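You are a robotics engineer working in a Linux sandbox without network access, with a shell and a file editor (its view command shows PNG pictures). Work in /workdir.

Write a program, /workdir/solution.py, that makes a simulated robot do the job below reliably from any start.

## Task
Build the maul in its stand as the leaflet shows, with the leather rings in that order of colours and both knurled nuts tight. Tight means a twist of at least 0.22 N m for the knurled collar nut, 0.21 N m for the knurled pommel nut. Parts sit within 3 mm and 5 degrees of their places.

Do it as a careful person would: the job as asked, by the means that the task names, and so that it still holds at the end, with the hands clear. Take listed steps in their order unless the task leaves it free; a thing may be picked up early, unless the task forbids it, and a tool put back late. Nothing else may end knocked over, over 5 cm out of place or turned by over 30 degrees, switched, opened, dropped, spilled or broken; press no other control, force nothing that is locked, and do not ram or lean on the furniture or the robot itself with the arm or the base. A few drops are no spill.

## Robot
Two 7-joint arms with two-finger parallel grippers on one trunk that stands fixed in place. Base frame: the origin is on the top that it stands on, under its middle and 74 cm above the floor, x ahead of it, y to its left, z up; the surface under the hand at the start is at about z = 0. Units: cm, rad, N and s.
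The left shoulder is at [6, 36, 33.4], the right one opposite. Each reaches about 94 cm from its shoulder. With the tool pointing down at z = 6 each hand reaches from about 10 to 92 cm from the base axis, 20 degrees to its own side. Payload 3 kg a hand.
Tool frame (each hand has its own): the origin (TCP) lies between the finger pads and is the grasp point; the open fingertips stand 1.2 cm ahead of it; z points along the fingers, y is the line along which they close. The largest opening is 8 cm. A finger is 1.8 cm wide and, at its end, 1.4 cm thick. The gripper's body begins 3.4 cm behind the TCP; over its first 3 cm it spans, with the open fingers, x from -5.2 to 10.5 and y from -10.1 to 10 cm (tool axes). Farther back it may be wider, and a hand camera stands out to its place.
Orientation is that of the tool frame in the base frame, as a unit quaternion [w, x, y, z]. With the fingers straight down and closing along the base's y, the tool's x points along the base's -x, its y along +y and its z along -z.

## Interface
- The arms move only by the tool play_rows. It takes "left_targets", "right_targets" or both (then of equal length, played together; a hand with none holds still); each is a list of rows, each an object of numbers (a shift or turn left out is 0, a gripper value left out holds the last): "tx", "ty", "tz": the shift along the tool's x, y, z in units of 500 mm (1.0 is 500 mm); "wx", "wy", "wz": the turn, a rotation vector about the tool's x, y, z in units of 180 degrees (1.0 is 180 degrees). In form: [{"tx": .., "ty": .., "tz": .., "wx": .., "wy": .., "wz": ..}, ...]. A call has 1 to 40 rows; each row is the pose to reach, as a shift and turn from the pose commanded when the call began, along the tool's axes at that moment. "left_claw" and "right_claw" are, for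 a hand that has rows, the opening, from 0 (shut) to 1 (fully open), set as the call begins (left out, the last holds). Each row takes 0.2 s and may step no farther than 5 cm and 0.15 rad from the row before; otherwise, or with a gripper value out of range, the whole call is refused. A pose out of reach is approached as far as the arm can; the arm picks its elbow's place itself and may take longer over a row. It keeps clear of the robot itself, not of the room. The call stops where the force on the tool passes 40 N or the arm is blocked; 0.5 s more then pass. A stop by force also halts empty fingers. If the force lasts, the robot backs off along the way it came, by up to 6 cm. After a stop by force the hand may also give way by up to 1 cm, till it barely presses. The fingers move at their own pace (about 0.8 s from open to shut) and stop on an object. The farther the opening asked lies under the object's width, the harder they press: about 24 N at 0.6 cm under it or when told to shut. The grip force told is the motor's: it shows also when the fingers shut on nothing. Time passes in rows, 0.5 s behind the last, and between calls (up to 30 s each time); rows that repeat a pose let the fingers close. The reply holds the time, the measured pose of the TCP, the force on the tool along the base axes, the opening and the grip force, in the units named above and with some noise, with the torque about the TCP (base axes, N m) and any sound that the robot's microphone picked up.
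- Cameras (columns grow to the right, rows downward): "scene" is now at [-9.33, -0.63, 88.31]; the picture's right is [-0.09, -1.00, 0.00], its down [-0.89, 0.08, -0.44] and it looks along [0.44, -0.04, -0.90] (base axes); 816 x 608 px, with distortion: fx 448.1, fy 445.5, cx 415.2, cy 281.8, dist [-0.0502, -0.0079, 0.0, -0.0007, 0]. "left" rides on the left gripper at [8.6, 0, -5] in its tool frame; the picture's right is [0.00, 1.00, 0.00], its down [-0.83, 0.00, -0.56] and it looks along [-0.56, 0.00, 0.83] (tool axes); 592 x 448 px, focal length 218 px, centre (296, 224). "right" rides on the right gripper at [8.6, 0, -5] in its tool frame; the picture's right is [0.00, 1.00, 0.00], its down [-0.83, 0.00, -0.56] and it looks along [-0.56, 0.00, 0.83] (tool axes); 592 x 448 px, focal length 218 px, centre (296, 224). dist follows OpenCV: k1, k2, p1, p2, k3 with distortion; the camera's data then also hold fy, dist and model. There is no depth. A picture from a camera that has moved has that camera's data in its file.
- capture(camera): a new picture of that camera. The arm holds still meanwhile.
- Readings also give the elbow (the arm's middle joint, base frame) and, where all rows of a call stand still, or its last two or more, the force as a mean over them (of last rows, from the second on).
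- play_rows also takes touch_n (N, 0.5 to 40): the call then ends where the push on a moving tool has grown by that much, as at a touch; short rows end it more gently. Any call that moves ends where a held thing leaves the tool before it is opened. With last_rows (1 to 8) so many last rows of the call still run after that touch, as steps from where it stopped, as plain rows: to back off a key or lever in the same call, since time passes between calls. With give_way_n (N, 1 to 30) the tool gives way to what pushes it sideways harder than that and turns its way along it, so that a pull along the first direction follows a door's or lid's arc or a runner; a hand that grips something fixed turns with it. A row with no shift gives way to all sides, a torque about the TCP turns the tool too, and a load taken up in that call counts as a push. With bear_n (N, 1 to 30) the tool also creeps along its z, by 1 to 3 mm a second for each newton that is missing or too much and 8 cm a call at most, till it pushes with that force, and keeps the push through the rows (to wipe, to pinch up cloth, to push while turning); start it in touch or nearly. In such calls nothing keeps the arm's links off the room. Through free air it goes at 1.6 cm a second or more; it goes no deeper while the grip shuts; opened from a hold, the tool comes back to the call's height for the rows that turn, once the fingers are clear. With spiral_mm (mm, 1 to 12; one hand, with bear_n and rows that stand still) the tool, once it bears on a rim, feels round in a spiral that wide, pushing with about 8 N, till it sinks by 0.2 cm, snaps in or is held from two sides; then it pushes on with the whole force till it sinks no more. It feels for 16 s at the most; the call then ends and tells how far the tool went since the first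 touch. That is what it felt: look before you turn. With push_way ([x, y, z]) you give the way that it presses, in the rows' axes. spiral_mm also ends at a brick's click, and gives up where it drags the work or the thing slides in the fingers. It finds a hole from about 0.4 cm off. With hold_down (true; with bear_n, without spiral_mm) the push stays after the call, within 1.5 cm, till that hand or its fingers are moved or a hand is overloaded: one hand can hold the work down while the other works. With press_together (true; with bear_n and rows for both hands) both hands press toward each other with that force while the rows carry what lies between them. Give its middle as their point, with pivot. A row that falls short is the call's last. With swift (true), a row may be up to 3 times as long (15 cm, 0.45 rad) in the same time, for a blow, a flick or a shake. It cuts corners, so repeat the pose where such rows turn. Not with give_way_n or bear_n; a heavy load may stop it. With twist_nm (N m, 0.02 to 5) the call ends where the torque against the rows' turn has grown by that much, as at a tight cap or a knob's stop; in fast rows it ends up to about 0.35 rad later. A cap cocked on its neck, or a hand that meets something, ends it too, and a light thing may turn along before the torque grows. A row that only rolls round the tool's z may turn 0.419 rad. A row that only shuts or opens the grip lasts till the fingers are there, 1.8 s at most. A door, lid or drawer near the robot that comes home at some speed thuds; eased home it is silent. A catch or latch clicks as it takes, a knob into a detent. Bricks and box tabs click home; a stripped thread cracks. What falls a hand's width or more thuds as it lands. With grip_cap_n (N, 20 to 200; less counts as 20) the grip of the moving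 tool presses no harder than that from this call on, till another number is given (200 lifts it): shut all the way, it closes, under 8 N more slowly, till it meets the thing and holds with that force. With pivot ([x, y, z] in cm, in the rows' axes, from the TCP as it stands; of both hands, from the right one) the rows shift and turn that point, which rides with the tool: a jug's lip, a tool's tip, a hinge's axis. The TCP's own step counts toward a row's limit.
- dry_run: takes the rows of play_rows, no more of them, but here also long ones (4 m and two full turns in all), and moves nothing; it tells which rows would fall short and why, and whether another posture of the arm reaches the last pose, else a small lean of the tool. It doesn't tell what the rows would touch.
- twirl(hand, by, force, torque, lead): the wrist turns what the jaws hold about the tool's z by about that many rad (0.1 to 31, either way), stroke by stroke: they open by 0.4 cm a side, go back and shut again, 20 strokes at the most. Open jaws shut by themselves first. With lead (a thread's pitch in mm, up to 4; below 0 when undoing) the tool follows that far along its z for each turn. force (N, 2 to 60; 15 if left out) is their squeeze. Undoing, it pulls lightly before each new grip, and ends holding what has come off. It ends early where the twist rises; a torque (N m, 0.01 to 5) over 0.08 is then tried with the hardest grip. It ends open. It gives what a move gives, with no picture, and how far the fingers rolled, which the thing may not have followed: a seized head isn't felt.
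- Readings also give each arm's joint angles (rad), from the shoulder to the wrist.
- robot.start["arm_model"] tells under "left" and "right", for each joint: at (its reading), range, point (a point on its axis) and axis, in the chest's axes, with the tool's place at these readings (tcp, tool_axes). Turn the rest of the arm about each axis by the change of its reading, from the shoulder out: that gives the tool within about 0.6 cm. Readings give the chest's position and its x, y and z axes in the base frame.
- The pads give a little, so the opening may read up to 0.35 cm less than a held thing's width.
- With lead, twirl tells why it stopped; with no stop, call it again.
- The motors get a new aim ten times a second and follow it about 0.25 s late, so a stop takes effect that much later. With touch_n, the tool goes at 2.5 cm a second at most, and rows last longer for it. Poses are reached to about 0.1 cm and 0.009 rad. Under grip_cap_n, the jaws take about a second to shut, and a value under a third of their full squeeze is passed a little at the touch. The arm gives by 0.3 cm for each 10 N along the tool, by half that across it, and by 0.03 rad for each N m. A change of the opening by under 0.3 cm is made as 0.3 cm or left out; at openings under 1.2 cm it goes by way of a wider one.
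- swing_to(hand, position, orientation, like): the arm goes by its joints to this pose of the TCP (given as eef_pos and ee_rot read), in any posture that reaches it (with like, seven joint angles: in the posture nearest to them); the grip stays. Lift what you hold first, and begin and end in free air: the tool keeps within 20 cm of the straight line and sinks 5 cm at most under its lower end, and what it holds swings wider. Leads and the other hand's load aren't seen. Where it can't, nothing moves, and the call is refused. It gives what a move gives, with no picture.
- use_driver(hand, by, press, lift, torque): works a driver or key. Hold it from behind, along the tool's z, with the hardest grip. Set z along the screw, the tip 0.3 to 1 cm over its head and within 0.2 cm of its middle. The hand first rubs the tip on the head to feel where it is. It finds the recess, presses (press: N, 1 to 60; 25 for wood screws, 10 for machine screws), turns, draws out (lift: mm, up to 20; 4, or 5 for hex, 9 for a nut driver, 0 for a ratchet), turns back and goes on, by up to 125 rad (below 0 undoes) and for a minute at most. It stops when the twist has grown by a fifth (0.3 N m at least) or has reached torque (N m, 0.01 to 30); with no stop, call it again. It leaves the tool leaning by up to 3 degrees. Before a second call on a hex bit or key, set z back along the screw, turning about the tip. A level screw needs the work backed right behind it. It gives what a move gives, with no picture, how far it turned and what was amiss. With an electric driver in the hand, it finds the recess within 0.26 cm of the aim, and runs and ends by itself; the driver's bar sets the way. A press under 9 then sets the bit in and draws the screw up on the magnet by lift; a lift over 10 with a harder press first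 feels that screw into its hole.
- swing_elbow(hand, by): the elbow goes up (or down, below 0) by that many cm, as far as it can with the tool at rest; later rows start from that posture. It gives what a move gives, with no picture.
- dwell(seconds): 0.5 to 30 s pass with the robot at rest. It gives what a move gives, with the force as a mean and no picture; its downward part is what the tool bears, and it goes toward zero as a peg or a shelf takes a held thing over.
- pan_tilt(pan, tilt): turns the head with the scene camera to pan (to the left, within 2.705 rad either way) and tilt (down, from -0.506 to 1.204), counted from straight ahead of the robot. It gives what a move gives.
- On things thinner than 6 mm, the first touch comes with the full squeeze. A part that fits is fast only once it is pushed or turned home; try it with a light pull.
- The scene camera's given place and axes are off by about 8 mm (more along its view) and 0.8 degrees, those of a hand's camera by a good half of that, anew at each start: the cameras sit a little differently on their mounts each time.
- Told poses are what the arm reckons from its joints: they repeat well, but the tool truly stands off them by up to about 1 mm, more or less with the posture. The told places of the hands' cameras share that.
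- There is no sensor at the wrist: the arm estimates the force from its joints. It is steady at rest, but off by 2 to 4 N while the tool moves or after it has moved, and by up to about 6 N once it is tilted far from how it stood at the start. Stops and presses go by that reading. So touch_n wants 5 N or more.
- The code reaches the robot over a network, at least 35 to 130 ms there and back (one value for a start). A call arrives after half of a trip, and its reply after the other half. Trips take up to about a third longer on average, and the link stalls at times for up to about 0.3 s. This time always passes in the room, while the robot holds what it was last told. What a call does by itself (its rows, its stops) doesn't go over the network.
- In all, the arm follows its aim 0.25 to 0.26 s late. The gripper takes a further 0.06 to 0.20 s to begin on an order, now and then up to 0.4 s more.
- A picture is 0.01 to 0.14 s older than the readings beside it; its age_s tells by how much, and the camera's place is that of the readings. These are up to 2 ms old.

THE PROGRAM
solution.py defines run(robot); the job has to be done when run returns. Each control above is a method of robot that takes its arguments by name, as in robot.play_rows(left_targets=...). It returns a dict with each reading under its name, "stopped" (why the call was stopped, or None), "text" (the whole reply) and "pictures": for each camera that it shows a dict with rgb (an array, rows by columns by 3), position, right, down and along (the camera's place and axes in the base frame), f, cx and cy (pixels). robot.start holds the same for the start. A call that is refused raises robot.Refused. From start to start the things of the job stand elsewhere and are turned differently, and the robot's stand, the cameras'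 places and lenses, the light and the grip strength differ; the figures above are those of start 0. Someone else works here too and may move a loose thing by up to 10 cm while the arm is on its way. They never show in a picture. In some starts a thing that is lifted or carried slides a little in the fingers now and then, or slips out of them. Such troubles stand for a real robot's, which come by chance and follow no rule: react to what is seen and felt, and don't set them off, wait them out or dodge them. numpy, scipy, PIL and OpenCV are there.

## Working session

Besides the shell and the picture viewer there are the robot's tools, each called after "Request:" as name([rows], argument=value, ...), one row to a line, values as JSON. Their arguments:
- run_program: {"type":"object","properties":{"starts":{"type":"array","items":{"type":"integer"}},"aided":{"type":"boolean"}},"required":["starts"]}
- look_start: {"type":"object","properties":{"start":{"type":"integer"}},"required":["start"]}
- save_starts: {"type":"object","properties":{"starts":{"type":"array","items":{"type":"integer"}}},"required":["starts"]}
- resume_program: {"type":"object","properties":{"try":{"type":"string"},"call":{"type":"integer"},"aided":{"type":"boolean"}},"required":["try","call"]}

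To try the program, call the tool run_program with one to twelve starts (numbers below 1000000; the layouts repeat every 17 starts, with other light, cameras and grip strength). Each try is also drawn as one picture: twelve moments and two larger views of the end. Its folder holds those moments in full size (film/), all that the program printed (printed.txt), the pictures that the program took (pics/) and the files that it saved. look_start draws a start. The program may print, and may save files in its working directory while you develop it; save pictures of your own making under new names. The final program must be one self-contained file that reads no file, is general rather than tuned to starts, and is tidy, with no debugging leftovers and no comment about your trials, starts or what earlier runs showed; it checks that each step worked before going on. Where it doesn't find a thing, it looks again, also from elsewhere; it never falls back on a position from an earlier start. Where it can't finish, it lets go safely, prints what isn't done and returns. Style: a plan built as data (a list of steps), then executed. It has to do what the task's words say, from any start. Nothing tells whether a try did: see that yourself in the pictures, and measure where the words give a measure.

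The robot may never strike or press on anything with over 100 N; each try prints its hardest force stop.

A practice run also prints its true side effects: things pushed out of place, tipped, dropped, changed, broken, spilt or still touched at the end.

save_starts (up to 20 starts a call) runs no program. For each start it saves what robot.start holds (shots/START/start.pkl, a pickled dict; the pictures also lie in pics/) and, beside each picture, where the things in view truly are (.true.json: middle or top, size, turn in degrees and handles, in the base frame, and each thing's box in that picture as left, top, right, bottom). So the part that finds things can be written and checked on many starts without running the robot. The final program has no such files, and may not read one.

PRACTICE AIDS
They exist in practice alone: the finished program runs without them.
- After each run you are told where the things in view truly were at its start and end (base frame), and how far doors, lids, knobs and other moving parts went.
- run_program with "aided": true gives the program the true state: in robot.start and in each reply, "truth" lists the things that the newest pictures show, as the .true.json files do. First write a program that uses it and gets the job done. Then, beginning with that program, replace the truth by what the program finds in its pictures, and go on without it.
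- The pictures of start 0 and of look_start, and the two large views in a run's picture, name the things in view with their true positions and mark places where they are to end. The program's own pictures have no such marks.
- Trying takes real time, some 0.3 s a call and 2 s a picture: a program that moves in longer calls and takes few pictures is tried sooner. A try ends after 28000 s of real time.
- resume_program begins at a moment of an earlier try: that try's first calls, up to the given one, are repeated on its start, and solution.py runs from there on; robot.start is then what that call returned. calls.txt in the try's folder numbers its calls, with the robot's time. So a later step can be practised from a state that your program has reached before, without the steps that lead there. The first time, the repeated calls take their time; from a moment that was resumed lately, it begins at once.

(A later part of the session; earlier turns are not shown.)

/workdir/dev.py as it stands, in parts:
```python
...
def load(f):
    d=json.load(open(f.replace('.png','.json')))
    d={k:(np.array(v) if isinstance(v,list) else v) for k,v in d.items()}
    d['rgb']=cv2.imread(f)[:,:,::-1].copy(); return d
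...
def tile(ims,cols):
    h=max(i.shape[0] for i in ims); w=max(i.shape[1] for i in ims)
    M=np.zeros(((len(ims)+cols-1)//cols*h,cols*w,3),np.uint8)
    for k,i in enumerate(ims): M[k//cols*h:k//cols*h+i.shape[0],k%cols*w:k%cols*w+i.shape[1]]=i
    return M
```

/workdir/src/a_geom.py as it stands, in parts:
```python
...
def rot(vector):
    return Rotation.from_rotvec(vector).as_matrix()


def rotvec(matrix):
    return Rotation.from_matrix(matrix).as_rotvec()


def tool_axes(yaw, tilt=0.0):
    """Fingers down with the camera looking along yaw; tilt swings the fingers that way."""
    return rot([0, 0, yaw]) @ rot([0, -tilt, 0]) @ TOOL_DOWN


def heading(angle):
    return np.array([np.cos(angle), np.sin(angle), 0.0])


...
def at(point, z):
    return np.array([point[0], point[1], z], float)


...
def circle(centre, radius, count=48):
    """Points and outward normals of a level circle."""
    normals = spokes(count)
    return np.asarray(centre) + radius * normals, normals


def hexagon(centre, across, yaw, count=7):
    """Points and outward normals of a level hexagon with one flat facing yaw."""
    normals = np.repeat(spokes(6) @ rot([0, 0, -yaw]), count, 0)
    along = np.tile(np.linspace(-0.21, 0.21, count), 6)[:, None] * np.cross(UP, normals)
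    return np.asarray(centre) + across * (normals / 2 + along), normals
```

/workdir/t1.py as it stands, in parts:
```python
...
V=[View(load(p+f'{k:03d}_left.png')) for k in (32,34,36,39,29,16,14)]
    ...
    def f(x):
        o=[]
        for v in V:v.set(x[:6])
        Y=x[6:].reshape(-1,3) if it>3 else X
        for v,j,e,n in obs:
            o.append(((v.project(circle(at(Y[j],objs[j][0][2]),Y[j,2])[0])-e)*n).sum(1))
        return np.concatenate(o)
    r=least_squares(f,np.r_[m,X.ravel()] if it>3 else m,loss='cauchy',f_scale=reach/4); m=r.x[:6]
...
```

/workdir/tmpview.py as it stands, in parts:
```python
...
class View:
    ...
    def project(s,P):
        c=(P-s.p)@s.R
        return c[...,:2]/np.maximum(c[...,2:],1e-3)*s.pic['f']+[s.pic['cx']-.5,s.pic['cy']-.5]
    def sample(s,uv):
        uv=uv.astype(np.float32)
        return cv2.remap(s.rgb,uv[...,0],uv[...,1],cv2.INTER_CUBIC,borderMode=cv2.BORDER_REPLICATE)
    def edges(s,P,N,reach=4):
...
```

View /workdir/v/a.png

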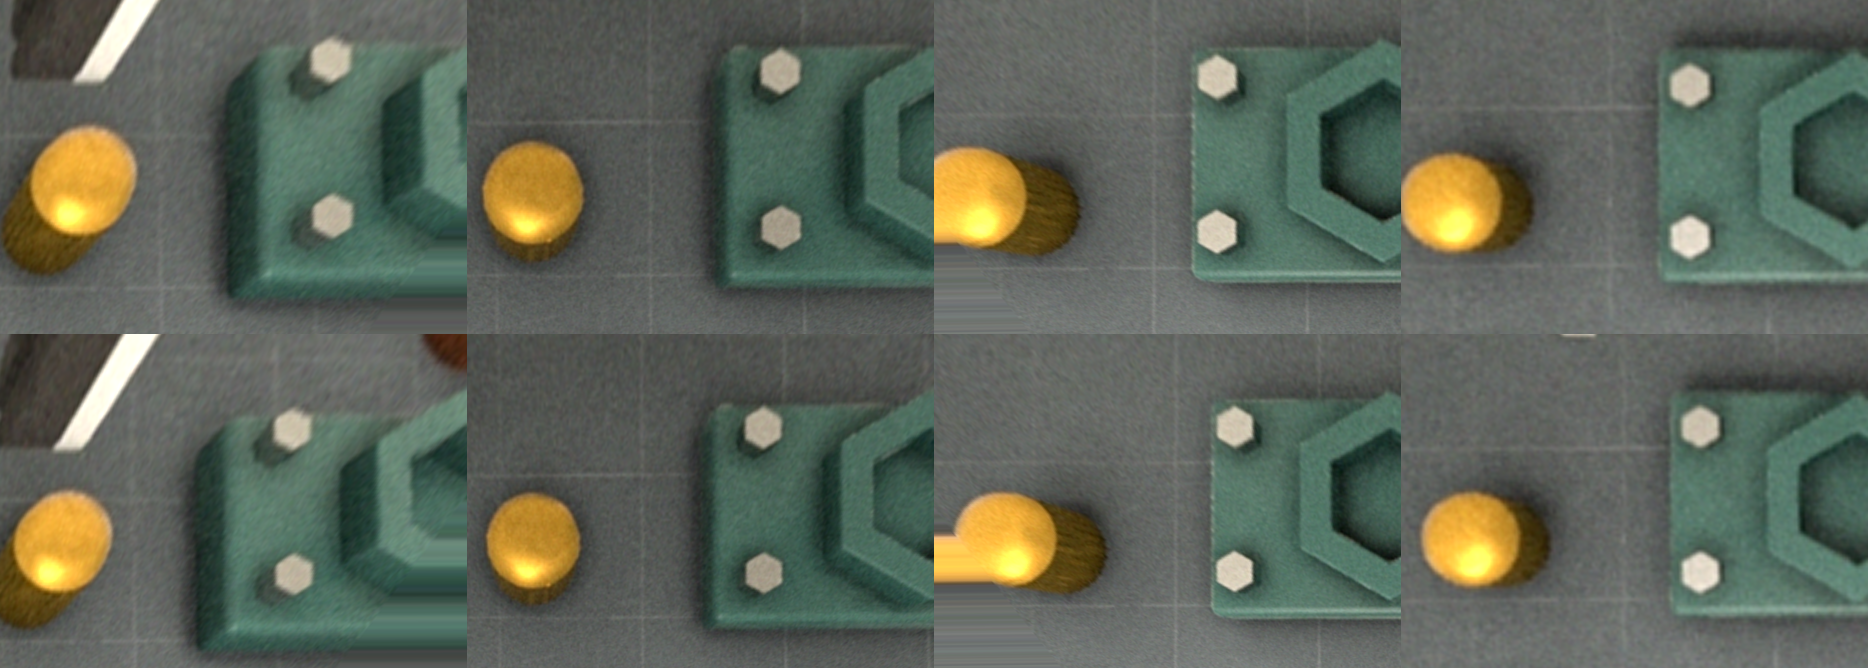

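```bash
cd /workdir; sed -i 's/        return np.concatenate(o)/        o.append(((Y[:,:2]-[q[0][:2] for q in objs])*10).ravel())\n        return np.concatenate(o)/' t1.py; cat >> t1.py <<'E'
def fit(views,model,x,reaches=(6,4,3,2,2)):
    x=np.array(x,float)
    for reach in reaches:
        E=[v.edges(*model(x),reach) for v in views]
        r=least_squares(lambda x:np.concatenate([((v.project(model(x)[0])-e)*n).sum(1) for v,(e,n) in zip(views,E)]),x,loss='cauchy',f_scale=reach/4); x=r.x
    return x.round(3),np.median(abs(r.fun)).round(2)
S=V[1:4]
print('inner',fit(S,lambda x:hexagon(x[:3],x[3],x[4]),[36,3.8,2,3.5,np.pi/2-.03]))
print('outer',fit(S,lambda x:hexagon(x[:3],x[3],x[4]),[36,3.8,2,5.3,np.pi/2-.03]))
for a,b in((1,1),(-1,1),(1,-1),(-1,-1)):
    print('bolt',fit(V[2:4],lambda x:circle(x[:3],x[3]),[36+a*2.2,3.8+b*4.6,1.6,.55],(10,8,6,4,3,3)))
print('collar',fit([V[0],V[1],V[3]],lambda x:circle(x[:3],x[3]),[29.4,24.6,1.6,1.65]))
print('collar hole',fit([V[0],V[1],V[3]],lambda x:circle(x[:3],x[3]),[29.4,24.6,1.6,.6]))
print('ring hole',fit([V[2],V[5],V[3]],lambda x:circle(x[:3],x[3]),[36.7,-7,1,.45],(3,2,2)))
print('ring',fit([V[2],V[5],V[3]],lambda x:circle(x[:3],x[3]),[44,.7,1,1.6],(3,2,2)))
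print('butt hole',fit([V[0],V[1],V[3]],lambda x:circle(x[:3],x[3]),[28.1,15.9,.8,.45],(3,2,2)))
print('washer hole',fit([V[4],V[1],V[3]],lambda x:circle(x[:3],x[3]),[42.9,25.7,.8,.65],(3,2,2)))
print('pommel',fit([V[0],V[1],V[2],V[3]],lambda x:circle(x[:3],x[3]),[34.8,16.3,1.8,1.4],(3,2,2)))
C=[View(load(p+f'{k:03d}_left.png'),m) for k in (22,25,27)]
print('foot',fit(C,lambda x:hexagon(x[:3],x[3],x[4]),[59.9,31.3,1,3.4,np.radians(-16)],(3,2,2)))
ims=[]
for v in C:
    g=np.stack([np.full((1100,200),59.9),*np.meshgrid(31.3-np.arange(-2,2,.02),21-np.arange(0,22,.02))],-1)
    i=np.clip(v.sample(v.project(g))[:,:,::-1]*1.5,0,255).astype(np.uint8).copy()
    for z in range(21): cv2.putText(i,f'- {z}',(0,int((21-z)*50)+4),0,.4,(0,0,255),1)
    ims.append(i)
cv2.imwrite('v/b.png',tile(ims,3))
E
python3 t1.py
```

```text
[-0.3778  0.1946 -0.3504 -0.0075  0.0136 -0.0048] 0.9042592820747328 14
[-0.3825  0.213  -0.3394 -0.0067  0.014  -0.0058] 0.6366129980479076 14
[-0.3737  0.2074 -0.3365 -0.0069  0.0136 -0.0059] 0.6132880133815297 14
[-0.339   0.2085 -0.3254 -0.0067  0.0118 -0.0063] 0.529006983545607 14
[-0.3478  0.2038 -0.2818 -0.0064  0.0119 -0.006 ] 0.22842432893600187 14
[-0.332   0.1862 -0.2814 -0.0065  0.011  -0.0066] 0.20446477715260525 14
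[-0.341   0.1543 -0.2848 -0.0079  0.0111 -0.0063] 0.1765261541916424 14
[[ 42.859  25.607   2.396]
 [ 26.908   2.311   1.598]
 [ 27.415  31.233   1.591]
 [ 43.953   0.745   1.582]
 [ 36.677  -6.989   1.586]
 [ 28.072  15.874   1.709]
 [ 29.395  24.588   1.626]
 [ 26.901 -13.048   1.589]]
inner (array([36.02 ,  3.83 ,  1.993,  4.097,  1.565]), np.float64(0.73))
outer (array([35.766,  4.331,  2.638,  5.048,  1.572]), np.float64(0.45))
bolt (array([38.373,  7.908,  1.458,  0.976]), np.float64(0.74))
bolt (array([33.972,  8.701,  1.793, -0.   ]), np.float64(0.12))
bolt (array([38.197, -0.273,  1.808,  0.553]), np.float64(0.14))
bolt (array([33.83 , -0.272,  1.896,  0.55 ]), np.float64(0.22))
collar (array([29.401, 24.574,  1.625,  1.618]), np.float64(0.15))
collar hole (array([29.398, 24.571,  1.634,  0.608]), np.float64(0.15))
ring hole (array([36.635, -6.935,  1.057,  0.413]), np.float64(0.3))
ring (array([43.989,  0.751,  0.973,  1.589]), np.float64(0.21))
butt hole (array([28.063, 15.868,  0.745,  0.404]), np.float64(0.14))
washer hole (array([42.851, 25.61 ,  0.698,  0.6  ]), np.float64(0.25))
pommel (array([34.857, 16.248,  1.614,  1.43 ]), np.float64(0.29))
foot (array([59.723, 31.311,  0.977,  3.373, -0.28 ]), np.float64(0.34))
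```

View /workdir/v/b.png

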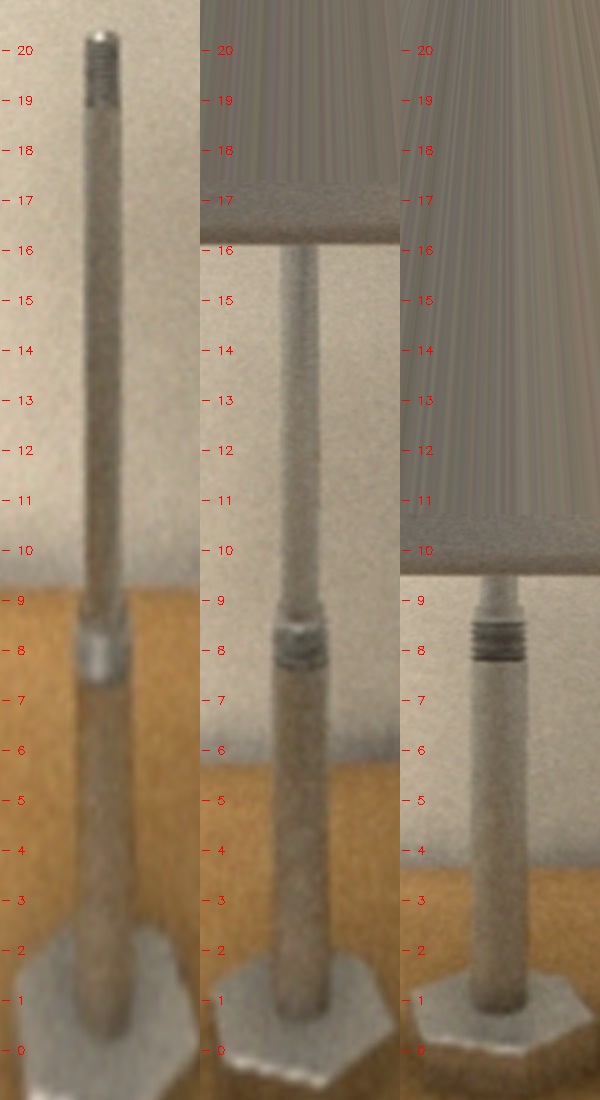

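```bash
cd /workdir; cat >> t1.py <<'E'
print('----')
for z in (2.2,2.5):
  print('inner',fit(S,lambda x:hexagon(x[:3],x[3],x[4]),[36,4.22,z,3.55,np.pi/2],(4,3,2,2)))
  print('outer',fit(S,lambda x:hexagon(x[:3],x[3],x[4]),[36,4.22,z,5.3,np.pi/2],(4,3,2,2)))
for a,b in((1,1),(-1,1),(1,-1),(-1,-1)):
    print('bolt',fit(V[2:4],lambda x:circle(x[:3],x[3]),[36+a*2.2,4.22+b*4.5,1.8,.55],(4,3,3)))
ims=[]
for z in (1.4,2.3):
  for v in V[1:4]:
    g=np.stack(np.meshgrid(-np.arange(-6.5,6.5,.02)+4.22,-np.arange(-4,4,.02)+36)[::-1]+(np.full((400,650),z),),-1)
    i=np.clip(v.sample(v.project(g))[:,:,::-1]*1.8,0,255).astype(np.uint8).copy()
    for k in range(-6,7):
        for l in range(-4,5): cv2.circle(i,(325+k*50,200+l*50),1,(0,0,255),-1)
    ims.append(i)
cv2.imwrite('v/a.png',tile(ims,3))
E
python3 t1.py | sed -n '/----/,$p'
```

```text
----
inner (array([36.016,  4.505,  1.999,  3.466,  1.573]), np.float64(0.19))
outer (array([36.015,  4.489,  1.992,  5.376,  1.57 ]), np.float64(0.25))
inner (array([35.788,  4.339,  2.651,  3.27 ,  1.571]), np.float64(0.54))
outer (array([35.766,  4.331,  2.638,  5.048,  1.572]), np.float64(0.48))
bolt (array([38.215,  9.264,  1.734,  0.561]), np.float64(0.18))
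bolt (array([33.851,  9.258,  1.735,  0.548]), np.float64(0.28))
bolt (array([38.197, -0.273,  1.808,  0.553]), np.float64(0.14))
bolt (array([33.83 , -0.272,  1.896,  0.55 ]), np.float64(0.22))
```

View /workdir/v/a.png

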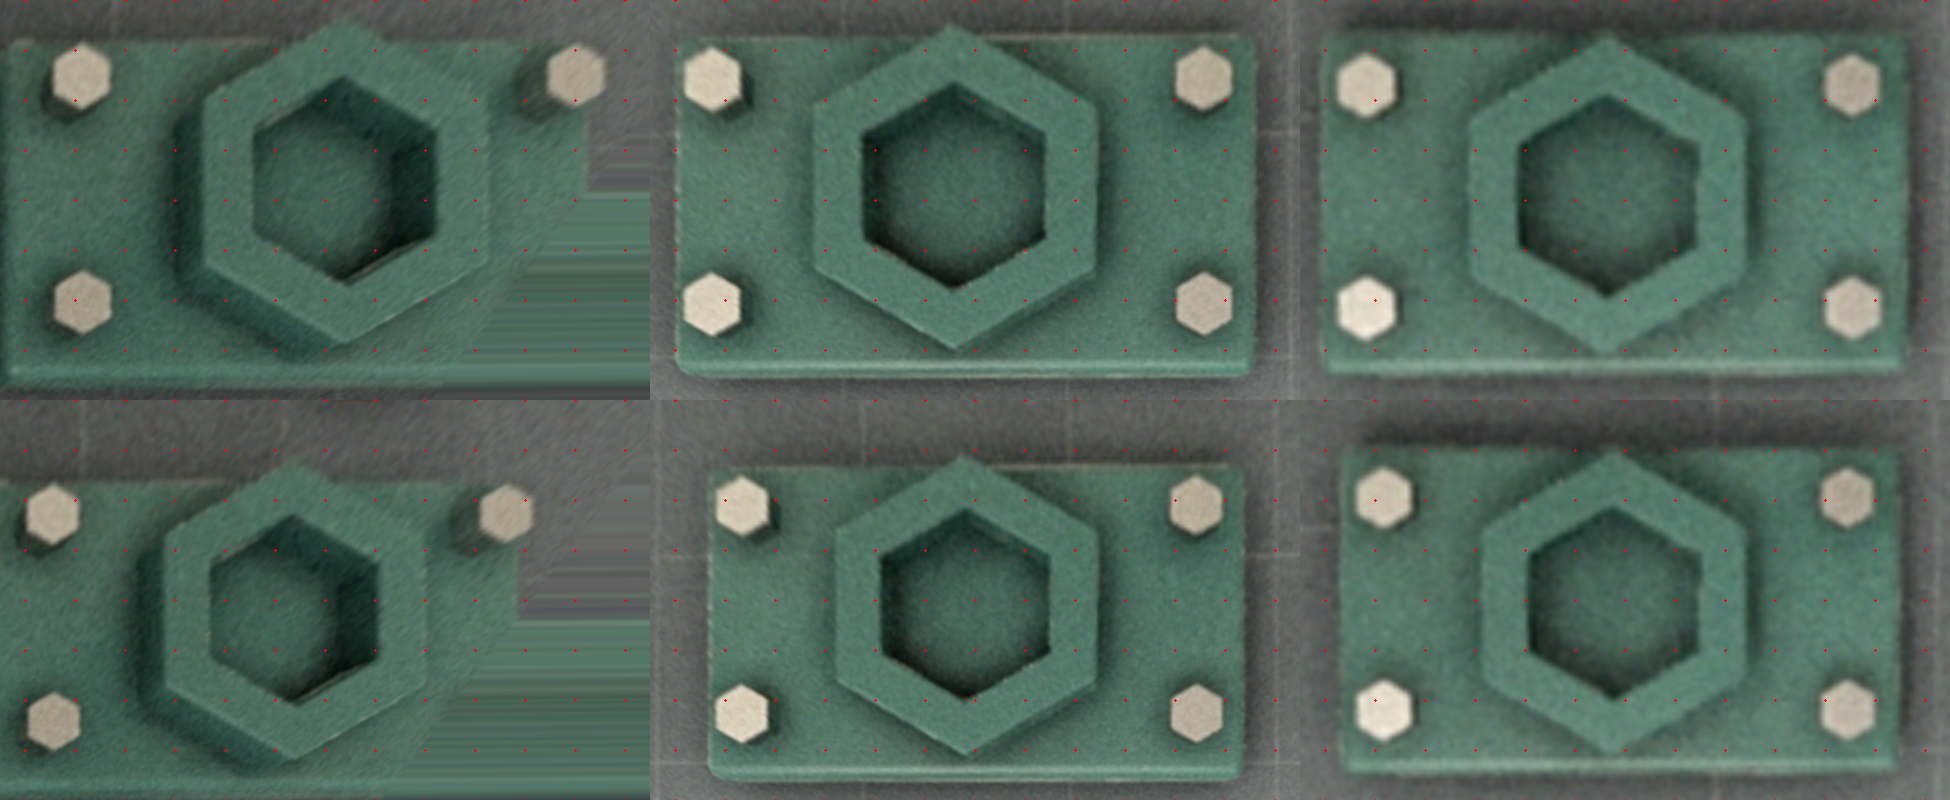

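```bash
cd /workdir; cat > lib1.py <<'E'
exec_note=None
def q2R(q): return Rotation.from_quat([q[1],q[2],q[3],q[0]]).as_matrix()
def R2q(R):
    x,y,z,w=Rotation.from_matrix(R).as_quat(); return [float(w),float(x),float(y),float(z)]
class B:
    def __init__(s,robot):
        s.r=robot; s.st=dict(robot.start); s.aim={h:s.pose(h) for h in('left','right')}
    def pose(s,h): return np.array(s.st[h+'_eef_pos']),q2R(s.st[h+'_ee_rot'])
    def say(s,h,tag):
        t=s.st; extra=[l for l in t['text'].split('\n') if not l.startswith(('left_','right_','clock','chest','head pan','left joints','right joints'))]
        print(tag,h[0],t[h+'_eef_pos'],'F',t[h+'_force'],'M',t[h+'_moment'],'w',t[h+'_width'],t[h+'_grip_force'],*extra)
    def play(s,h,poses,claw=None,tag='',**kw):
        p0,R0=s.aim[h]
        rows=[dict(zip(('tx','ty','tz','wx','wy','wz'),map(float,[*(R0.T@(p-p0)/50),*(rotvec(R0.T@R)/np.pi)]))) for p,R in poses]
        a={h+'_targets':rows}
        if claw is not None:a[h+'_claw']=claw
        s.st.update(s.r.play_rows(**a,**kw))
        s.aim[h]=poses[-1]
        if s.st['stopped'] or 'bear_n' in kw or np.linalg.norm(s.pose(h)[0]-poses[-1][0])>0.5: s.aim[h]=s.pose(h)
        if tag is not None: s.say(h,tag)
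    def move(s,h,p,R=None,step=3.0,n=None,**kw):
        p0,R0=s.aim[h]; R=R0 if R is None else R; p=np.array(p,float)
        w=rotvec(R0.T@R)
        n=n or int(max(1,np.ceil(np.linalg.norm(p-p0)/step*1.57),np.ceil(np.linalg.norm(w)/.09)))
        u=[(1-np.cos(np.pi*k/n))/2 for k in range(1,n+1)]+[1]
        P=[(p0+(p-p0)*k,R0@rot(w*k)) for k in u]
        while len(P)>40: s.play(h,P[:40],tag=None); P=P[40:]
        s.play(h,P,**kw)
    def fine(s,h,p,R=None,**kw):
        R=s.aim[h][1] if R is None else R
        s.move(h,p,R,**kw)
        for i in range(2):
            q,Q=s.pose(h); s.move(h,s.aim[h][0]+np.array(p)-q,R@Q.T@s.aim[h][1],tag=' fine')
    def grip(s,h,w,**kw): s.play(h,[s.aim[h]]*3,claw=w/8,tag='grip',**kw)
    def truth(s,*names):
        t=s.r.capture(camera='scene')['truth']
        for x in t:
            if any(n in x['name'] for n in names): print('   TRUE',x['name'],x['centre'],x['yaw'],x['tilt'],x['foot_top_z'])
E
cat src/a_geom.py lib1.py > solution.py; cat >> solution.py <<'E'
def run(robot):
    b=B(robot); h='left'
    b.move('right',[35,-40,35])
    b.move(h,[59.9,31.3,27],tool_axes(np.radians(14)),claw=.4)
    b.fine(h,[59.9,31.3,18.8])
    robot.capture(camera=h)
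    b.grip(h,0)
    robot.capture(camera=h)
    b.move(h,[59.9,31.3,24],step=1)
    robot.capture(camera=h)
    b.move(h,[45,28,26])
    b.move(h,[36.02,4.5,24],tool_axes(0))
    b.fine(h,[36.02,4.5,21.2])
    robot.capture(camera=h)
    b.truth('core')
    b.move(h,[36.02,4.5,19.0],step=.2,touch_n=6)
    robot.capture(camera=h)
    b.truth('core')
    b.play(h,[b.aim[h]]*5,bear_n=8,spiral_mm=3,tag='spiral')
    robot.capture(camera=h)
    b.truth('core')
E
```

```text
(no output)
```

Request:
run_program(starts=[1], aided=true)

```text
start 1: the program ran to its end; ended at 46 s after 23 calls; force stops 0; side effects: maul core is still touched; picture: runs/006_start1/film.png
truly, at the start (base frame, cm): maul core middle [59.9, 31.3, 10.2], turned -16.0 degrees; wide brass washer middle [42.9, 25.7, 0.4], turned 9.0 degrees; nylon head middle [14.1, 20.8, 3.0], turned 160.0 degrees; black leather ring middle [26.9, 2.3, 0.5], turned 98.0 degrees; cream leather ring middle [27.4, 31.3, 0.5], turned -12.0 degrees; brown leather ring middle [31.0, -24.6, 0.5], turned 38.0 degrees; brown leather ring middle [26.9, -13.1, 0.5], turned 7.0 degrees; red leather ring middle [9.8, -21.8, 0.5], turned 72.0 degrees; brown leather ring middle [44.0, 0.7, 0.5], turned -72.0 degrees; brown leather ring middle [36.7, -7.0, 0.5], turned 100.0 degrees; cream leather ring middle [16.4, 7.3, 0.5], turned 80.0 degrees; black leather ring middle [41.2, -23.3, 0.5], turned 101.0 degrees; butt plate middle [28.1, 15.9, 0.4], turned 44.0 degrees; knurled collar nut middle [29.4, 24.6, 0.8], turned 118.0 degrees; knurled pommel nut middle [34.8, 16.3, 1.1], turned -174.0 degrees; maul leaflet middle [61.0, -0.6, 13.3], turned -92.0 degrees
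truly, at the end (base frame, cm): maul core middle [36.1, 4.3, 11.5], turned -28.0 degrees; wide brass washer middle [42.9, 25.7, 0.4], turned 9.0 degrees; nylon head middle [14.1, 20.8, 3.0], turned 160.0 degrees; black leather ring middle [26.9, 2.3, 0.5], turned 98.0 degrees; cream leather ring middle [27.4, 31.3, 0.5], turned -12.0 degrees; brown leather ring middle [31.0, -24.6, 0.5], turned 38.0 degrees; brown leather ring middle [26.9, -13.1, 0.5], turned 7.0 degrees; red leather ring middle [9.8, -21.8, 0.5], turned 72.0 degrees; brown leather ring middle [44.0, 0.7, 0.5], turned -72.0 degrees; brown leather ring middle [36.7, -7.0, 0.5], turned 100.0 degrees; cream leather ring middle [16.4, 7.3, 0.5], turned 80.0 degrees; black leather ring middle [41.2, -23.3, 0.5], turned 101.0 degrees; butt plate middle [28.1, 15.9, 0.4], turned 44.0 degrees; knurled collar nut middle [29.4, 24.6, 0.8], turned 118.0 degrees; knurled pommel nut middle [34.8, 16.3, 1.1], turned -174.0 degrees; maul leaflet middle [61.0, -0.6, 13.3], turned -92.0 degrees
 r [34.97, -39.97, 34.93] F [-0.8, -1.1, 1.7] M [0.13, -0.04, 0.13] w 7.99 0.0
 l [59.95, 31.31, 27.01] F [-1.7, 0.6, 1.4] M [-0.11, -0.27, 0.08] w 3.17 0.1
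 l [59.85, 31.3, 18.78] F [-1.5, 0.3, 1.6] M [0.03, -0.16, 0.01] w 3.17 0.0
 fine l [59.97, 31.28, 18.8] F [-1.4, 1.2, 2.7] M [-0.09, -0.17, 0.0] w 3.17 0.1
 fine l [59.88, 31.3, 18.81] F [-0.6, 1.2, 2.7] M [-0.1, -0.06, -0.02] w 3.17 0.0
grip l [59.88, 31.3, 18.8] F [-0.6, 1.4, 2.5] M [-0.06, -0.05, -0.02] w 0.76 22.7
 l [59.89, 31.31, 23.98] F [-1.7, -0.2, -1.1] M [0.06, -0.08, -0.16] w 0.76 23.5
 l [44.97, 27.99, 26.0] F [0.2, 1.1, -1.4] M [0.04, 0.06, -0.05] w 0.76 23.2
 l [35.98, 4.51, 23.93] F [-0.4, 0.3, -0.8] M [0.03, 0.0, -0.05] w 0.76 22.8
 l [35.97, 4.53, 21.21] F [-1.2, 0.2, 0.5] M [0.05, 0.01, -0.04] w 0.76 23.7
 fine l [36.06, 4.52, 21.13] F [-0.4, -0.5, -0.5] M [0.18, 0.06, -0.06] w 0.76 22.9
 fine l [35.97, 4.53, 21.24] F [-0.1, 1.4, -0.8] M [-0.1, 0.05, -0.01] w 0.76 22.9
   TRUE maul core [36.0, 4.5, 12.7] -30.0 0 [2.4, 22.9]
 l [35.97, 4.52, 20.01] F [-1.4, 0.5, -1.5] M [0.0, -0.07, 0.01] w 0.76 23.4 stopped in row 11 (left hand): the force on the tool changed by as much as was asked; the commanded pose now lies on the row's line, as far along as the tool got
   TRUE maul core [36.0, 4.5, 11.5] -30.0 0 [1.2, 21.7]
spiral l [36.04, 4.24, 19.89] F [-0.7, 1.5, 9.1] M [0.49, -0.01, -0.11] w 0.76 22.7 the left tool went since the first touch: [0.04, -0.23, -0.1]
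   TRUE maul core [36.1, 4.3, 11.5] -28.0 1 [1.2, 21.7]
```

```bash
cd /workdir; tail -9 runs/006_start1/calls.txt; cat src/a_geom.py lib1.py > solution.py; cat >> solution.py <<'E'
def run(robot):
    b=B(robot); h='left'
    b.grip(h,3)
    b.truth('core')
    b.move(h,[36,4.5,27])
    for i in range(3):
        b.st.update(robot.dwell(seconds=.5)); b.say(h,'dw')
    for name,xy,d,z,ht in (('washer',(42.87,25.65),4.8,1.3,.8),('head',(14.1,20.8),5.2,5,6),('collar',(29.4,24.6),3.4,1.3,1.6)):
        if name=='head':
            b.move(h,[30,45,30]); h='right'; R=tool_axes(np.radians(90))
        elif name=='collar':
            b.move(h,[35,-40,35],tool_axes(0)); h='left'; R=tool_axes(0)
        else: R=tool_axes(0)
        b.move(h,at(xy,30),R,claw=min(1,(d+2)/8))
        b.move(h,at(xy,z+5))
        b.move(h,at(xy,z),step=1)
        b.st.update(robot.dwell(seconds=.5)); b.say(h,'dw')
        b.grip(h,0)
        b.move(h,at(xy,23+z))
        b.move(h,at((36,4.5),23+z))
        b.st.update(robot.dwell(seconds=.5)); b.say(h,'dw')
        robot.capture(camera=h)
        b.move(h,at((36,4.5),22+z))
        b.move(h,at((36,4.5),19.0),step=.4,touch_n=6)
        robot.capture(camera=h)
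        b.grip(h,d+1)
        b.truth('core',name)
        b.move(h,[36,4.5,29])
E
```

```text
15 25.0 s play_rows
16 25.2 s capture
17 25.3 s capture
18 28.2 s play_rows
19 28.4 s capture
20 28.5 s capture
21 45.6 s play_rows
22 45.8 s capture
23 45.9 s capture
```

Request:
resume_program(try="runs/006_start1", call=19, aided=true)

```text
start 1: the program crashed; ended at 78 s after 26 calls; force stops 0; side effects: none; picture: runs/007_start1/film.png
truly, at the start (base frame, cm): maul core middle [59.9, 31.3, 10.2], turned -16.0 degrees; wide brass washer middle [42.9, 25.7, 0.4], turned 9.0 degrees; nylon head middle [14.1, 20.8, 3.0], turned 160.0 degrees; black leather ring middle [26.9, 2.3, 0.5], turned 98.0 degrees; cream leather ring middle [27.4, 31.3, 0.5], turned -12.0 degrees; brown leather ring middle [31.0, -24.6, 0.5], turned 38.0 degrees; brown leather ring middle [26.9, -13.1, 0.5], turned 7.0 degrees; red leather ring middle [9.8, -21.8, 0.5], turned 72.0 degrees; brown leather ring middle [44.0, 0.7, 0.5], turned -72.0 degrees; brown leather ring middle [36.7, -7.0, 0.5], turned 100.0 degrees; cream leather ring middle [16.4, 7.3, 0.5], turned 80.0 degrees; black leather ring middle [41.2, -23.3, 0.5], turned 101.0 degrees; butt plate middle [28.1, 15.9, 0.4], turned 44.0 degrees; knurled collar nut middle [29.4, 24.6, 0.8], turned 118.0 degrees; knurled pommel nut middle [34.8, 16.3, 1.1], turned -174.0 degrees; maul leaflet middle [61.0, -0.6, 13.3], turned -92.0 degrees
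truly, at the end (base frame, cm): maul core middle [36.0, 4.5, 11.4], turned -30.0 degrees; wide brass washer middle [36.1, 4.5, 2.6], turned 2.0 degrees; nylon head middle [14.1, 20.8, 3.0], turned 160.0 degrees; black leather ring middle [26.9, 2.3, 0.5], turned 98.0 degrees; cream leather ring middle [27.4, 31.3, 0.5], turned -12.0 degrees; brown leather ring middle [31.0, -24.6, 0.5], turned 38.0 degrees; brown leather ring middle [26.9, -13.1, 0.5], turned 7.0 degrees; red leather ring middle [9.8, -21.8, 0.5], turned 72.0 degrees; brown leather ring middle [44.0, 0.7, 0.5], turned -72.0 degrees; brown leather ring middle [36.7, -7.0, 0.5], turned 100.0 degrees; cream leather ring middle [16.4, 7.3, 0.5], turned 80.0 degrees; black leather ring middle [41.2, -23.3, 0.5], turned 101.0 degrees; butt plate middle [28.1, 15.9, 0.4], turned 44.0 degrees; knurled collar nut middle [29.4, 24.6, 0.8], turned 118.0 degrees; knurled pommel nut middle [34.8, 16.3, 1.1], turned -174.0 degrees
98, 4.55, 27.01] F [0.4, 0.6, 2.0] M [0.09, 0.03, -0.02] w 2.97 0.0
dw l [35.98, 4.55, 27.01] F [0.2, 0.5, 2.0] M [0.1, 0.02, -0.02] w 2.97 0.1
 l [42.86, 25.69, 29.96] F [-1.4, -1.0, 1.5] M [0.18, -0.3, -0.04] w 6.77 0.0
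 l [42.94, 25.63, 6.28] F [-0.7, -0.8, -0.1] M [0.13, -0.07, 0.07] w 6.77 0.0
 l [42.95, 25.63, 1.27] F [0.0, 1.2, 2.5] M [-0.08, 0.02, 0.12] w 6.77 0.1
dw l [42.95, 25.64, 1.27] F [0.2, 1.2, 2.4] M [-0.09, 0.04, 0.12] w 6.77 0.1
grip l [42.95, 25.62, 1.27] F [0.3, 1.1, 2.4] M [-0.11, 0.02, 0.12] w 4.72 22.9
 l [42.92, 25.68, 24.25] F [-0.5, 1.0, 0.4] M [-0.04, -0.08, -0.03] w 4.72 22.8
 l [36.01, 4.52, 24.28] F [-1.1, 1.5, 0.1] M [0.0, 0.0, 0.02] w 4.72 22.1
dw l [36.01, 4.53, 24.27] F [-1.2, 1.5, 0.1] M [-0.02, -0.01, 0.02] w 4.72 22.5
 l [35.97, 4.55, 23.26] F [-0.9, 0.7, -0.1] M [-0.01, -0.08, 0.02] w 4.72 23.5
 l [36.0, 4.56, 19.0] F [-0.6, 0.3, 0.5] M [0.17, -0.04, -0.13] w 4.72 23.2
grip l [36.0, 4.56, 19.0] F [-0.8, 0.2, 1.7] M [0.17, -0.06, -0.13] w 5.81 0.0
   TRUE maul core [36.0, 4.5, 11.4] -30.0 0 [1.2, 21.6]
   TRUE wide brass washer [36.1, 4.5, 2.6] 2.0 0 [2.2, 3.0]
 l [35.97, 4.56, 29.02] F [-0.1, 0.6, 2.1] M [0.03, -0.01, 0.0] w 5.81 0.1
 l [29.99, 45.03, 29.89] F [1.1, -1.3, 0.9] M [0.14, 0.1, -0.02] w 5.81 0.1
 r [14.95, 18.2, 30.2] F [0.9, -3.6, 0.5] M [0.39, -0.14, -0.03] w 7.19 0.2 right hand out of reach, approached as far as the arm can: row 30 (row 30: the arm would meet the other arm; short by 0.6 cm and 0.017 rad)
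 r [14.96, 18.2, 30.11] F [-0.7, -2.0, 1.2] M [0.21, -0.28, 0.03] w 7.19 0.0 right hand out of reach, approached as far as the arm can: row 1 (row 1: the arm would meet the other arm; short by 0.4 cm and 0.0 rad)
Traceback (most recent call last):
  File "solution.py", line 123, in run
    b.move(h,at(xy,z),step=1)
    ~~~~~~^^^^^^^^^^^^^^^^^^^
  File "solution.py", line 97, in move
    s.play(h,P,**kw)
    ~~~~~~^^^^^^^^^^
  File "solution.py", line 86, in play
    s.st.update(s.r.play_rows(**a,**kw))
                ~~~~~~~~~~~~~^^^^^^^^^^
Refused: row 1 steps farther than a row can; nothing moved
```

```bash
cd /workdir; sed -i 's/while len(P)>40: s.play(h,P\[:40\],tag=None); P=P\[40:\]/while len(P)>40:\n            s.play(h,P[:40],tag=None); P=P[40:]\n            if np.linalg.norm(s.aim[h][0]-P[0][0])>4.5: s.say(h,"short"); return/' lib1.py; cat src/a_geom.py lib1.py > solution.py; cat >> solution.py <<'E'
import pickle
def run(robot):
    b=B(robot); h='left'; log=[]
    def rec(tag): log.append((tag,b.aim[h],b.pose(h),b.st[h+'_joint angles']))
    b.move('right',[30,-55,35])
    rec('start')
    def polar(r,a,z,yaw): return at(np.array([6,36,0])+r*heading(a),z),tool_axes(yaw)
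    cur=np.array([42.,0,34,0]); b.move(h,*polar(*cur),tag=None); rec('go')
    for nxt in ([42,-1.2,34,-1.2],[60,-1.4,34,-.5],[30,-1.0,34,-2],[30,.5,34,1],[50,0,34,0],[50,-.7,34,0],[50,-.7,10,0],[28,-.7,10,0],[22,-.7,10,0],[42,0,34,0]):
        nxt=np.array(nxt,float)
        b.play(h,[polar(*(cur+(nxt-cur)*(1-np.cos(np.pi*k/36))/2)) for k in range(1,37)],tag=None); rec('polar'); cur=nxt
        print(nxt,b.st[h+'_joint angles'],b.st['left_elbow'],b.st['text'].split('\n')[-1][:150])
    b.move(h,[36,4.5,30],tool_axes(-.7),tag=None)
    def e(tag):
        p,R=b.pose(h); print(tag,(p-b.aim[h][0]).round(2),rotvec(R@b.aim[h][1].T).round(3))
    e('arrive')
    for d in [(0,0,-2)]*3+[(0,0,-.5)]*3+[(.05,0,0)]*3+[(-.05,0,0)]*3+[(0,.05,0)]*2+[(0,0,0)]*2+[(0,0,2),(0,0,-2),(0,0,2),(0,0,-2),(.05,0,-1),(-.05,0,-1),(0,.05,-1),(0,-.05,-1)]:
        b.move(h,b.aim[h][0]+d,step=1,tag=None); e(d)
    for k in range(3):
        b.move(h,b.aim[h][0]+(0,0,2),step=1,tag=None); e('up')
        b.move(h,b.aim[h][0]+(0,0,-2),step=.2,tag=None); e('slow down')
    q=np.array(b.st['left_joint angles']); print(q,b.st['clock'])
    p,R=b.aim[h]
    b.st.update(robot.swing_to(hand=h,position=list(p+[0,0,10]),orientation=R2q(R),like=list(q+[.5,0,-.5,0,0,0,0]))); b.aim[h]=(p+[0,0,10],R)
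    print(b.st['text']); e('swing')
    for k in range(3):
        b.move(h,b.aim[h][0]+(0,0,-4),tag=None); e('dn'); print(b.st['left_joint angles'])
    pickle.dump((robot.start['arm_model'],log),open('log.pkl','wb'))
E
```

```text
(no output)
```

Request:
run_program(starts=[1])

```text
start 1: the program crashed; ended at 22 s after 5 calls; force stops 0; side effects: none; picture: runs/008_start1/film.png
truly, at the start (base frame, cm): maul core middle [59.9, 31.3, 10.2], turned -16.0 degrees; wide brass washer middle [42.9, 25.7, 0.4], turned 9.0 degrees; nylon head middle [14.1, 20.8, 3.0], turned 160.0 degrees; black leather ring middle [26.9, 2.3, 0.5], turned 98.0 degrees; cream leather ring middle [27.4, 31.3, 0.5], turned -12.0 degrees; brown leather ring middle [31.0, -24.6, 0.5], turned 38.0 degrees; brown leather ring middle [26.9, -13.1, 0.5], turned 7.0 degrees; red leather ring middle [9.8, -21.8, 0.5], turned 72.0 degrees; brown leather ring middle [44.0, 0.7, 0.5], turned -72.0 degrees; brown leather ring middle [36.7, -7.0, 0.5], turned 100.0 degrees; cream leather ring middle [16.4, 7.3, 0.5], turned 80.0 degrees; black leather ring middle [41.2, -23.3, 0.5], turned 101.0 degrees; butt plate middle [28.1, 15.9, 0.4], turned 44.0 degrees; knurled collar nut middle [29.4, 24.6, 0.8], turned 118.0 degrees; knurled pommel nut middle [34.8, 16.3, 1.1], turned -174.0 degrees; maul leaflet middle [61.0, -0.6, 13.3], turned -92.0 degrees
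truly, at the end (base frame, cm): maul core middle [59.9, 31.3, 10.2], turned -16.0 degrees; wide brass washer middle [42.9, 25.7, 0.4], turned 9.0 degrees; nylon head middle [14.1, 20.8, 3.0], turned 160.0 degrees; black leather ring middle [26.9, 2.3, 0.5], turned 98.0 degrees; cream leather ring middle [27.4, 31.3, 0.5], turned -12.0 degrees; brown leather ring middle [31.0, -24.6, 0.5], turned 38.0 degrees; brown leather ring middle [26.9, -13.1, 0.5], turned 7.0 degrees; red leather ring middle [9.8, -21.8, 0.5], turned 72.0 degrees; brown leather ring middle [44.0, 0.7, 0.5], turned -72.0 degrees; brown leather ring middle [36.7, -7.0, 0.5], turned 100.0 degrees; cream leather ring middle [16.4, 7.3, 0.5], turned 80.0 degrees; black leather ring middle [41.2, -23.3, 0.5], turned 101.0 degrees; butt plate middle [28.1, 15.9, 0.4], turned 44.0 degrees; knurled collar nut middle [29.4, 24.6, 0.8], turned 118.0 degrees; knurled pommel nut middle [34.8, 16.3, 1.1], turned -174.0 degrees; letter t type middle [26.0, -55.5, 1.3], turned -90.0 degrees
 r [30.0, -54.97, 34.99] F [-1.2, -2.8, 2.3] M [0.24, -0.08, 0.04] w 7.99 0.0
[42.  -1.2 34.  -1.2] [0.682, -0.447, 0.478, 2.457, 0.225, 1.098, -0.185] [-1.92, 37.5, 65.1] head pan, tilt: [-0.031, 1.08]
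[60.  -1.4 34.  -0.5] [0.614, -0.003, 0.728, 2.051, 0.002, 1.096, 0.637] [7.8, 28.0, 65.01] head pan, tilt: [-0.031, 1.08]
Traceback (most recent call last):
  File "solution.py", line 120, in run
    b.play(h,[polar(*(cur+(nxt-cur)*(1-np.cos(np.pi*k/36))/2)) for k in range(1,37)],tag=None); rec('polar'); cur=nxt
    ~~~~~~^^^^^^^^^^^^^^^^^^^^^^^^^^^^^^^^^^^^^^^^^^^^^^^^^^^^^^^^^^^^^^^^^^^^^^^^^^^^^^^^^^^^
  File "solution.py", line 86, in play
    s.st.update(s.r.play_rows(**a,**kw))
                ~~~~~~~~~~~~~^^^^^^^^^^
Refused: row 1 steps farther than a row can; nothing moved
```

```bash
cd /workdir; sed -i 's/\[60,-1.4,34,-.5\]/[60,-1.0,34,-.5]/; s/b.st\[.text.\].split(.\\n.)\[-1\]\[:150\]/b.st["stopped"]/' solution.py; grep -n stopped solution.py
```

```text
88:        if s.st['stopped'] or 'bear_n' in kw or np.linalg.norm(s.pose(h)[0]-poses[-1][0])>0.5: s.aim[h]=s.pose(h)
121:        print(nxt,b.st[h+'_joint angles'],b.st['left_elbow'],b.st["stopped"])
```

Request:
run_program(starts=[1])

```text
start 1: the program ran to its end; ended at 132 s after 47 calls; force stops 0; side effects: none; picture: runs/009_start1/film.png
truly, at the start (base frame, cm): maul core middle [59.9, 31.3, 10.2], turned -16.0 degrees; wide brass washer middle [42.9, 25.7, 0.4], turned 9.0 degrees; nylon head middle [14.1, 20.8, 3.0], turned 160.0 degrees; black leather ring middle [26.9, 2.3, 0.5], turned 98.0 degrees; cream leather ring middle [27.4, 31.3, 0.5], turned -12.0 degrees; brown leather ring middle [31.0, -24.6, 0.5], turned 38.0 degrees; brown leather ring middle [26.9, -13.1, 0.5], turned 7.0 degrees; red leather ring middle [9.8, -21.8, 0.5], turned 72.0 degrees; brown leather ring middle [44.0, 0.7, 0.5], turned -72.0 degrees; brown leather ring middle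 [36.7, -7.0, 0.5], turned 100.0 degrees; cream leather ring middle [16.4, 7.3, 0.5], turned 80.0 degrees; black leather ring middle [41.2, -23.3, 0.5], turned 101.0 degrees; butt plate middle [28.1, 15.9, 0.4], turned 44.0 degrees; knurled collar nut middle [29.4, 24.6, 0.8], turned 118.0 degrees; knurled pommel nut middle [34.8, 16.3, 1.1], turned -174.0 degrees; maul leaflet middle [61.0, -0.6, 13.3], turned -92.0 degrees
truly, at the end (base frame, cm): maul core middle [59.9, 31.3, 10.2], turned -16.0 degrees; wide brass washer middle [42.9, 25.7, 0.4], turned 9.0 degrees; black leather ring middle [26.9, 2.3, 0.5], turned 98.0 degrees; brown leather ring middle [31.0, -24.6, 0.5], turned 38.0 degrees; brown leather ring middle [26.9, -13.1, 0.5], turned 7.0 degrees; red leather ring middle [9.8, -21.8, 0.5], turned 72.0 degrees; brown leather ring middle [44.0, 0.7, 0.5], turned -72.0 degrees; brown leather ring middle [36.7, -7.0, 0.5], turned 100.0 degrees; cream leather ring middle [16.4, 7.3, 0.5], turned 80.0 degrees; black leather ring middle [41.2, -23.3, 0.5], turned 101.0 degrees; knurled pommel nut middle [34.8, 16.3, 1.1], turned -174.0 degrees; maul leaflet middle [61.0, -0.6, 13.3], turned -92.0 degrees; letter t type middle [26.0, -55.5, 1.3], turned -90.0 degrees; letter g type middle [26.0, -49.5, 1.3], turned -90.0 degrees; letter k type middle [26.0, -43.5, 1.3], turned -90.0 degrees; blank spacer middle [35.0, -43.5, 1.1], turned -90.0 degrees
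 -0.5) [ 0.05 -0.04 -0.07] [ 0.009  0.001 -0.   ]
(0, 0, -0.5) [ 0.04 -0.06 -0.04] [ 0.006 -0.    -0.   ]
(0.05, 0, 0) [ 0.   -0.06 -0.03] [ 0.006 -0.    -0.   ]
(0.05, 0, 0) [ 0.05 -0.08 -0.04] [ 0.009  0.001 -0.   ]
(0.05, 0, 0) [ 0.   -0.08 -0.04] [ 0.008 -0.001 -0.   ]
(-0.05, 0, 0) [ 0.05 -0.08 -0.04] [ 0.008 -0.001 -0.   ]
(-0.05, 0, 0) [-0.01 -0.04 -0.05] [ 0.008 -0.001 -0.   ]
(-0.05, 0, 0) [ 0.04 -0.05 -0.05] [ 0.008 -0.001 -0.   ]
(0, 0.05, 0) [ 0.03 -0.01 -0.06] [ 0.008 -0.001 -0.   ]
(0, 0.05, 0) [ 0.03 -0.07 -0.06] [ 0.008 -0.001 -0.   ]
(0, 0, 0) [ 0.03 -0.07 -0.07] [ 0.008 -0.001 -0.   ]
(0, 0, 0) [ 0.03 -0.07 -0.06] [ 0.008 -0.001 -0.   ]
(0, 0, 2) [ 0.   -0.02 -0.08] [ 0.01   0.003 -0.   ]
(0, 0, -2) [ 0.   -0.04 -0.09] [ 0.01   0.003 -0.   ]
(0, 0, 2) [ 0.03 -0.01 -0.1 ] [ 0.01   0.003 -0.   ]
(0, 0, -2) [ 0.03 -0.02 -0.06] [ 0.01   0.003 -0.   ]
(0.05, 0, -1) [ 0.02 -0.04 -0.07] [ 0.007  0.002 -0.   ]
(-0.05, 0, -1) [ 0.04 -0.02 -0.09] [ 0.007  0.002 -0.   ]
(0, 0.05, -1) [ 0.02 -0.04 -0.07] [ 0.007  0.002 -0.   ]
(0, -0.05, -1) [-0.02  0.01 -0.06] [ 0.009  0.001 -0.   ]
up [ 0.02 -0.06 -0.1 ] [ 0.006 -0.    -0.   ]
slow down [-0.02 -0.06 -0.05] [ 0.006 -0.    -0.   ]
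up [ 0.03 -0.03 -0.07] [ 0.006 -0.    -0.   ]
slow down [-0.01 -0.01 -0.08] [ 0.006 -0.    -0.   ]
up [ 0.   -0.05 -0.12] [ 0.006 -0.    -0.   ]
slow down [-0.04  0.02 -0.05] [ 0.006 -0.    -0.   ]
[-0.682 -1.038  1.485  2.498  1.162  1.203 -0.684] 126.3
clock: 127.6
left_eef_pos: [35.97, 4.61, 28.5]
left_ee_rot: [0.001, 0.344, 0.939, 0.0]
left_force: [-0.3, 0.8, 3.2]
left_moment: [-0.03, -0.06, -0.03]
left_width: 7.99
left_grip_force: 0.1
left_joint angles: [-0.501, -0.833, 1.189, 2.447, 0.819, 1.222, -0.518]
left_elbow: [-9.0, 19.1, 56.99]
right_eef_pos: [30.0, -54.95, 34.98]
right_ee_rot: [0.0, 0.0, 1.0, 0.0]
right_force: [-1.7, -2.3, 1.7]
right_moment: [0.23, -0.18, 0.04]
right_width: 7.99
right_grip_force: 0.0
right_joint angles: [-0.143, -0.894, -0.449, 2.716, -0.36, 1.288, -0.33]
right_elbow: [-14.31, -36.7, 58.99]
chest position: [-0.0, 0.01, 33.4]
chest axes: [[1.0, 0.0, 0.0], [0.0, 1.0, 0.0], [0.0, 0.0, 1.0]]
head pan, tilt: [-0.031, 1.08]
swing [-0.03  0.01  0.  ] [-0.001 -0.002 -0.002]
dn [-0.03  0.01  0.02] [-0.001 -0.002 -0.   ]
[-0.534, -0.794, 1.288, 2.491, 0.866, 1.117, -0.529]
dn [-0.01 -0.03  0.  ] [-0. -0. -0.]
[-0.6, -0.77, 1.415, 2.519, 0.935, 1.023, -0.559]
dn [0.02 0.02 0.04] [-0.001 -0.002 -0.   ]
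[-0.689, -0.733, 1.56, 2.532, 0.998, 0.918, -0.586]
```

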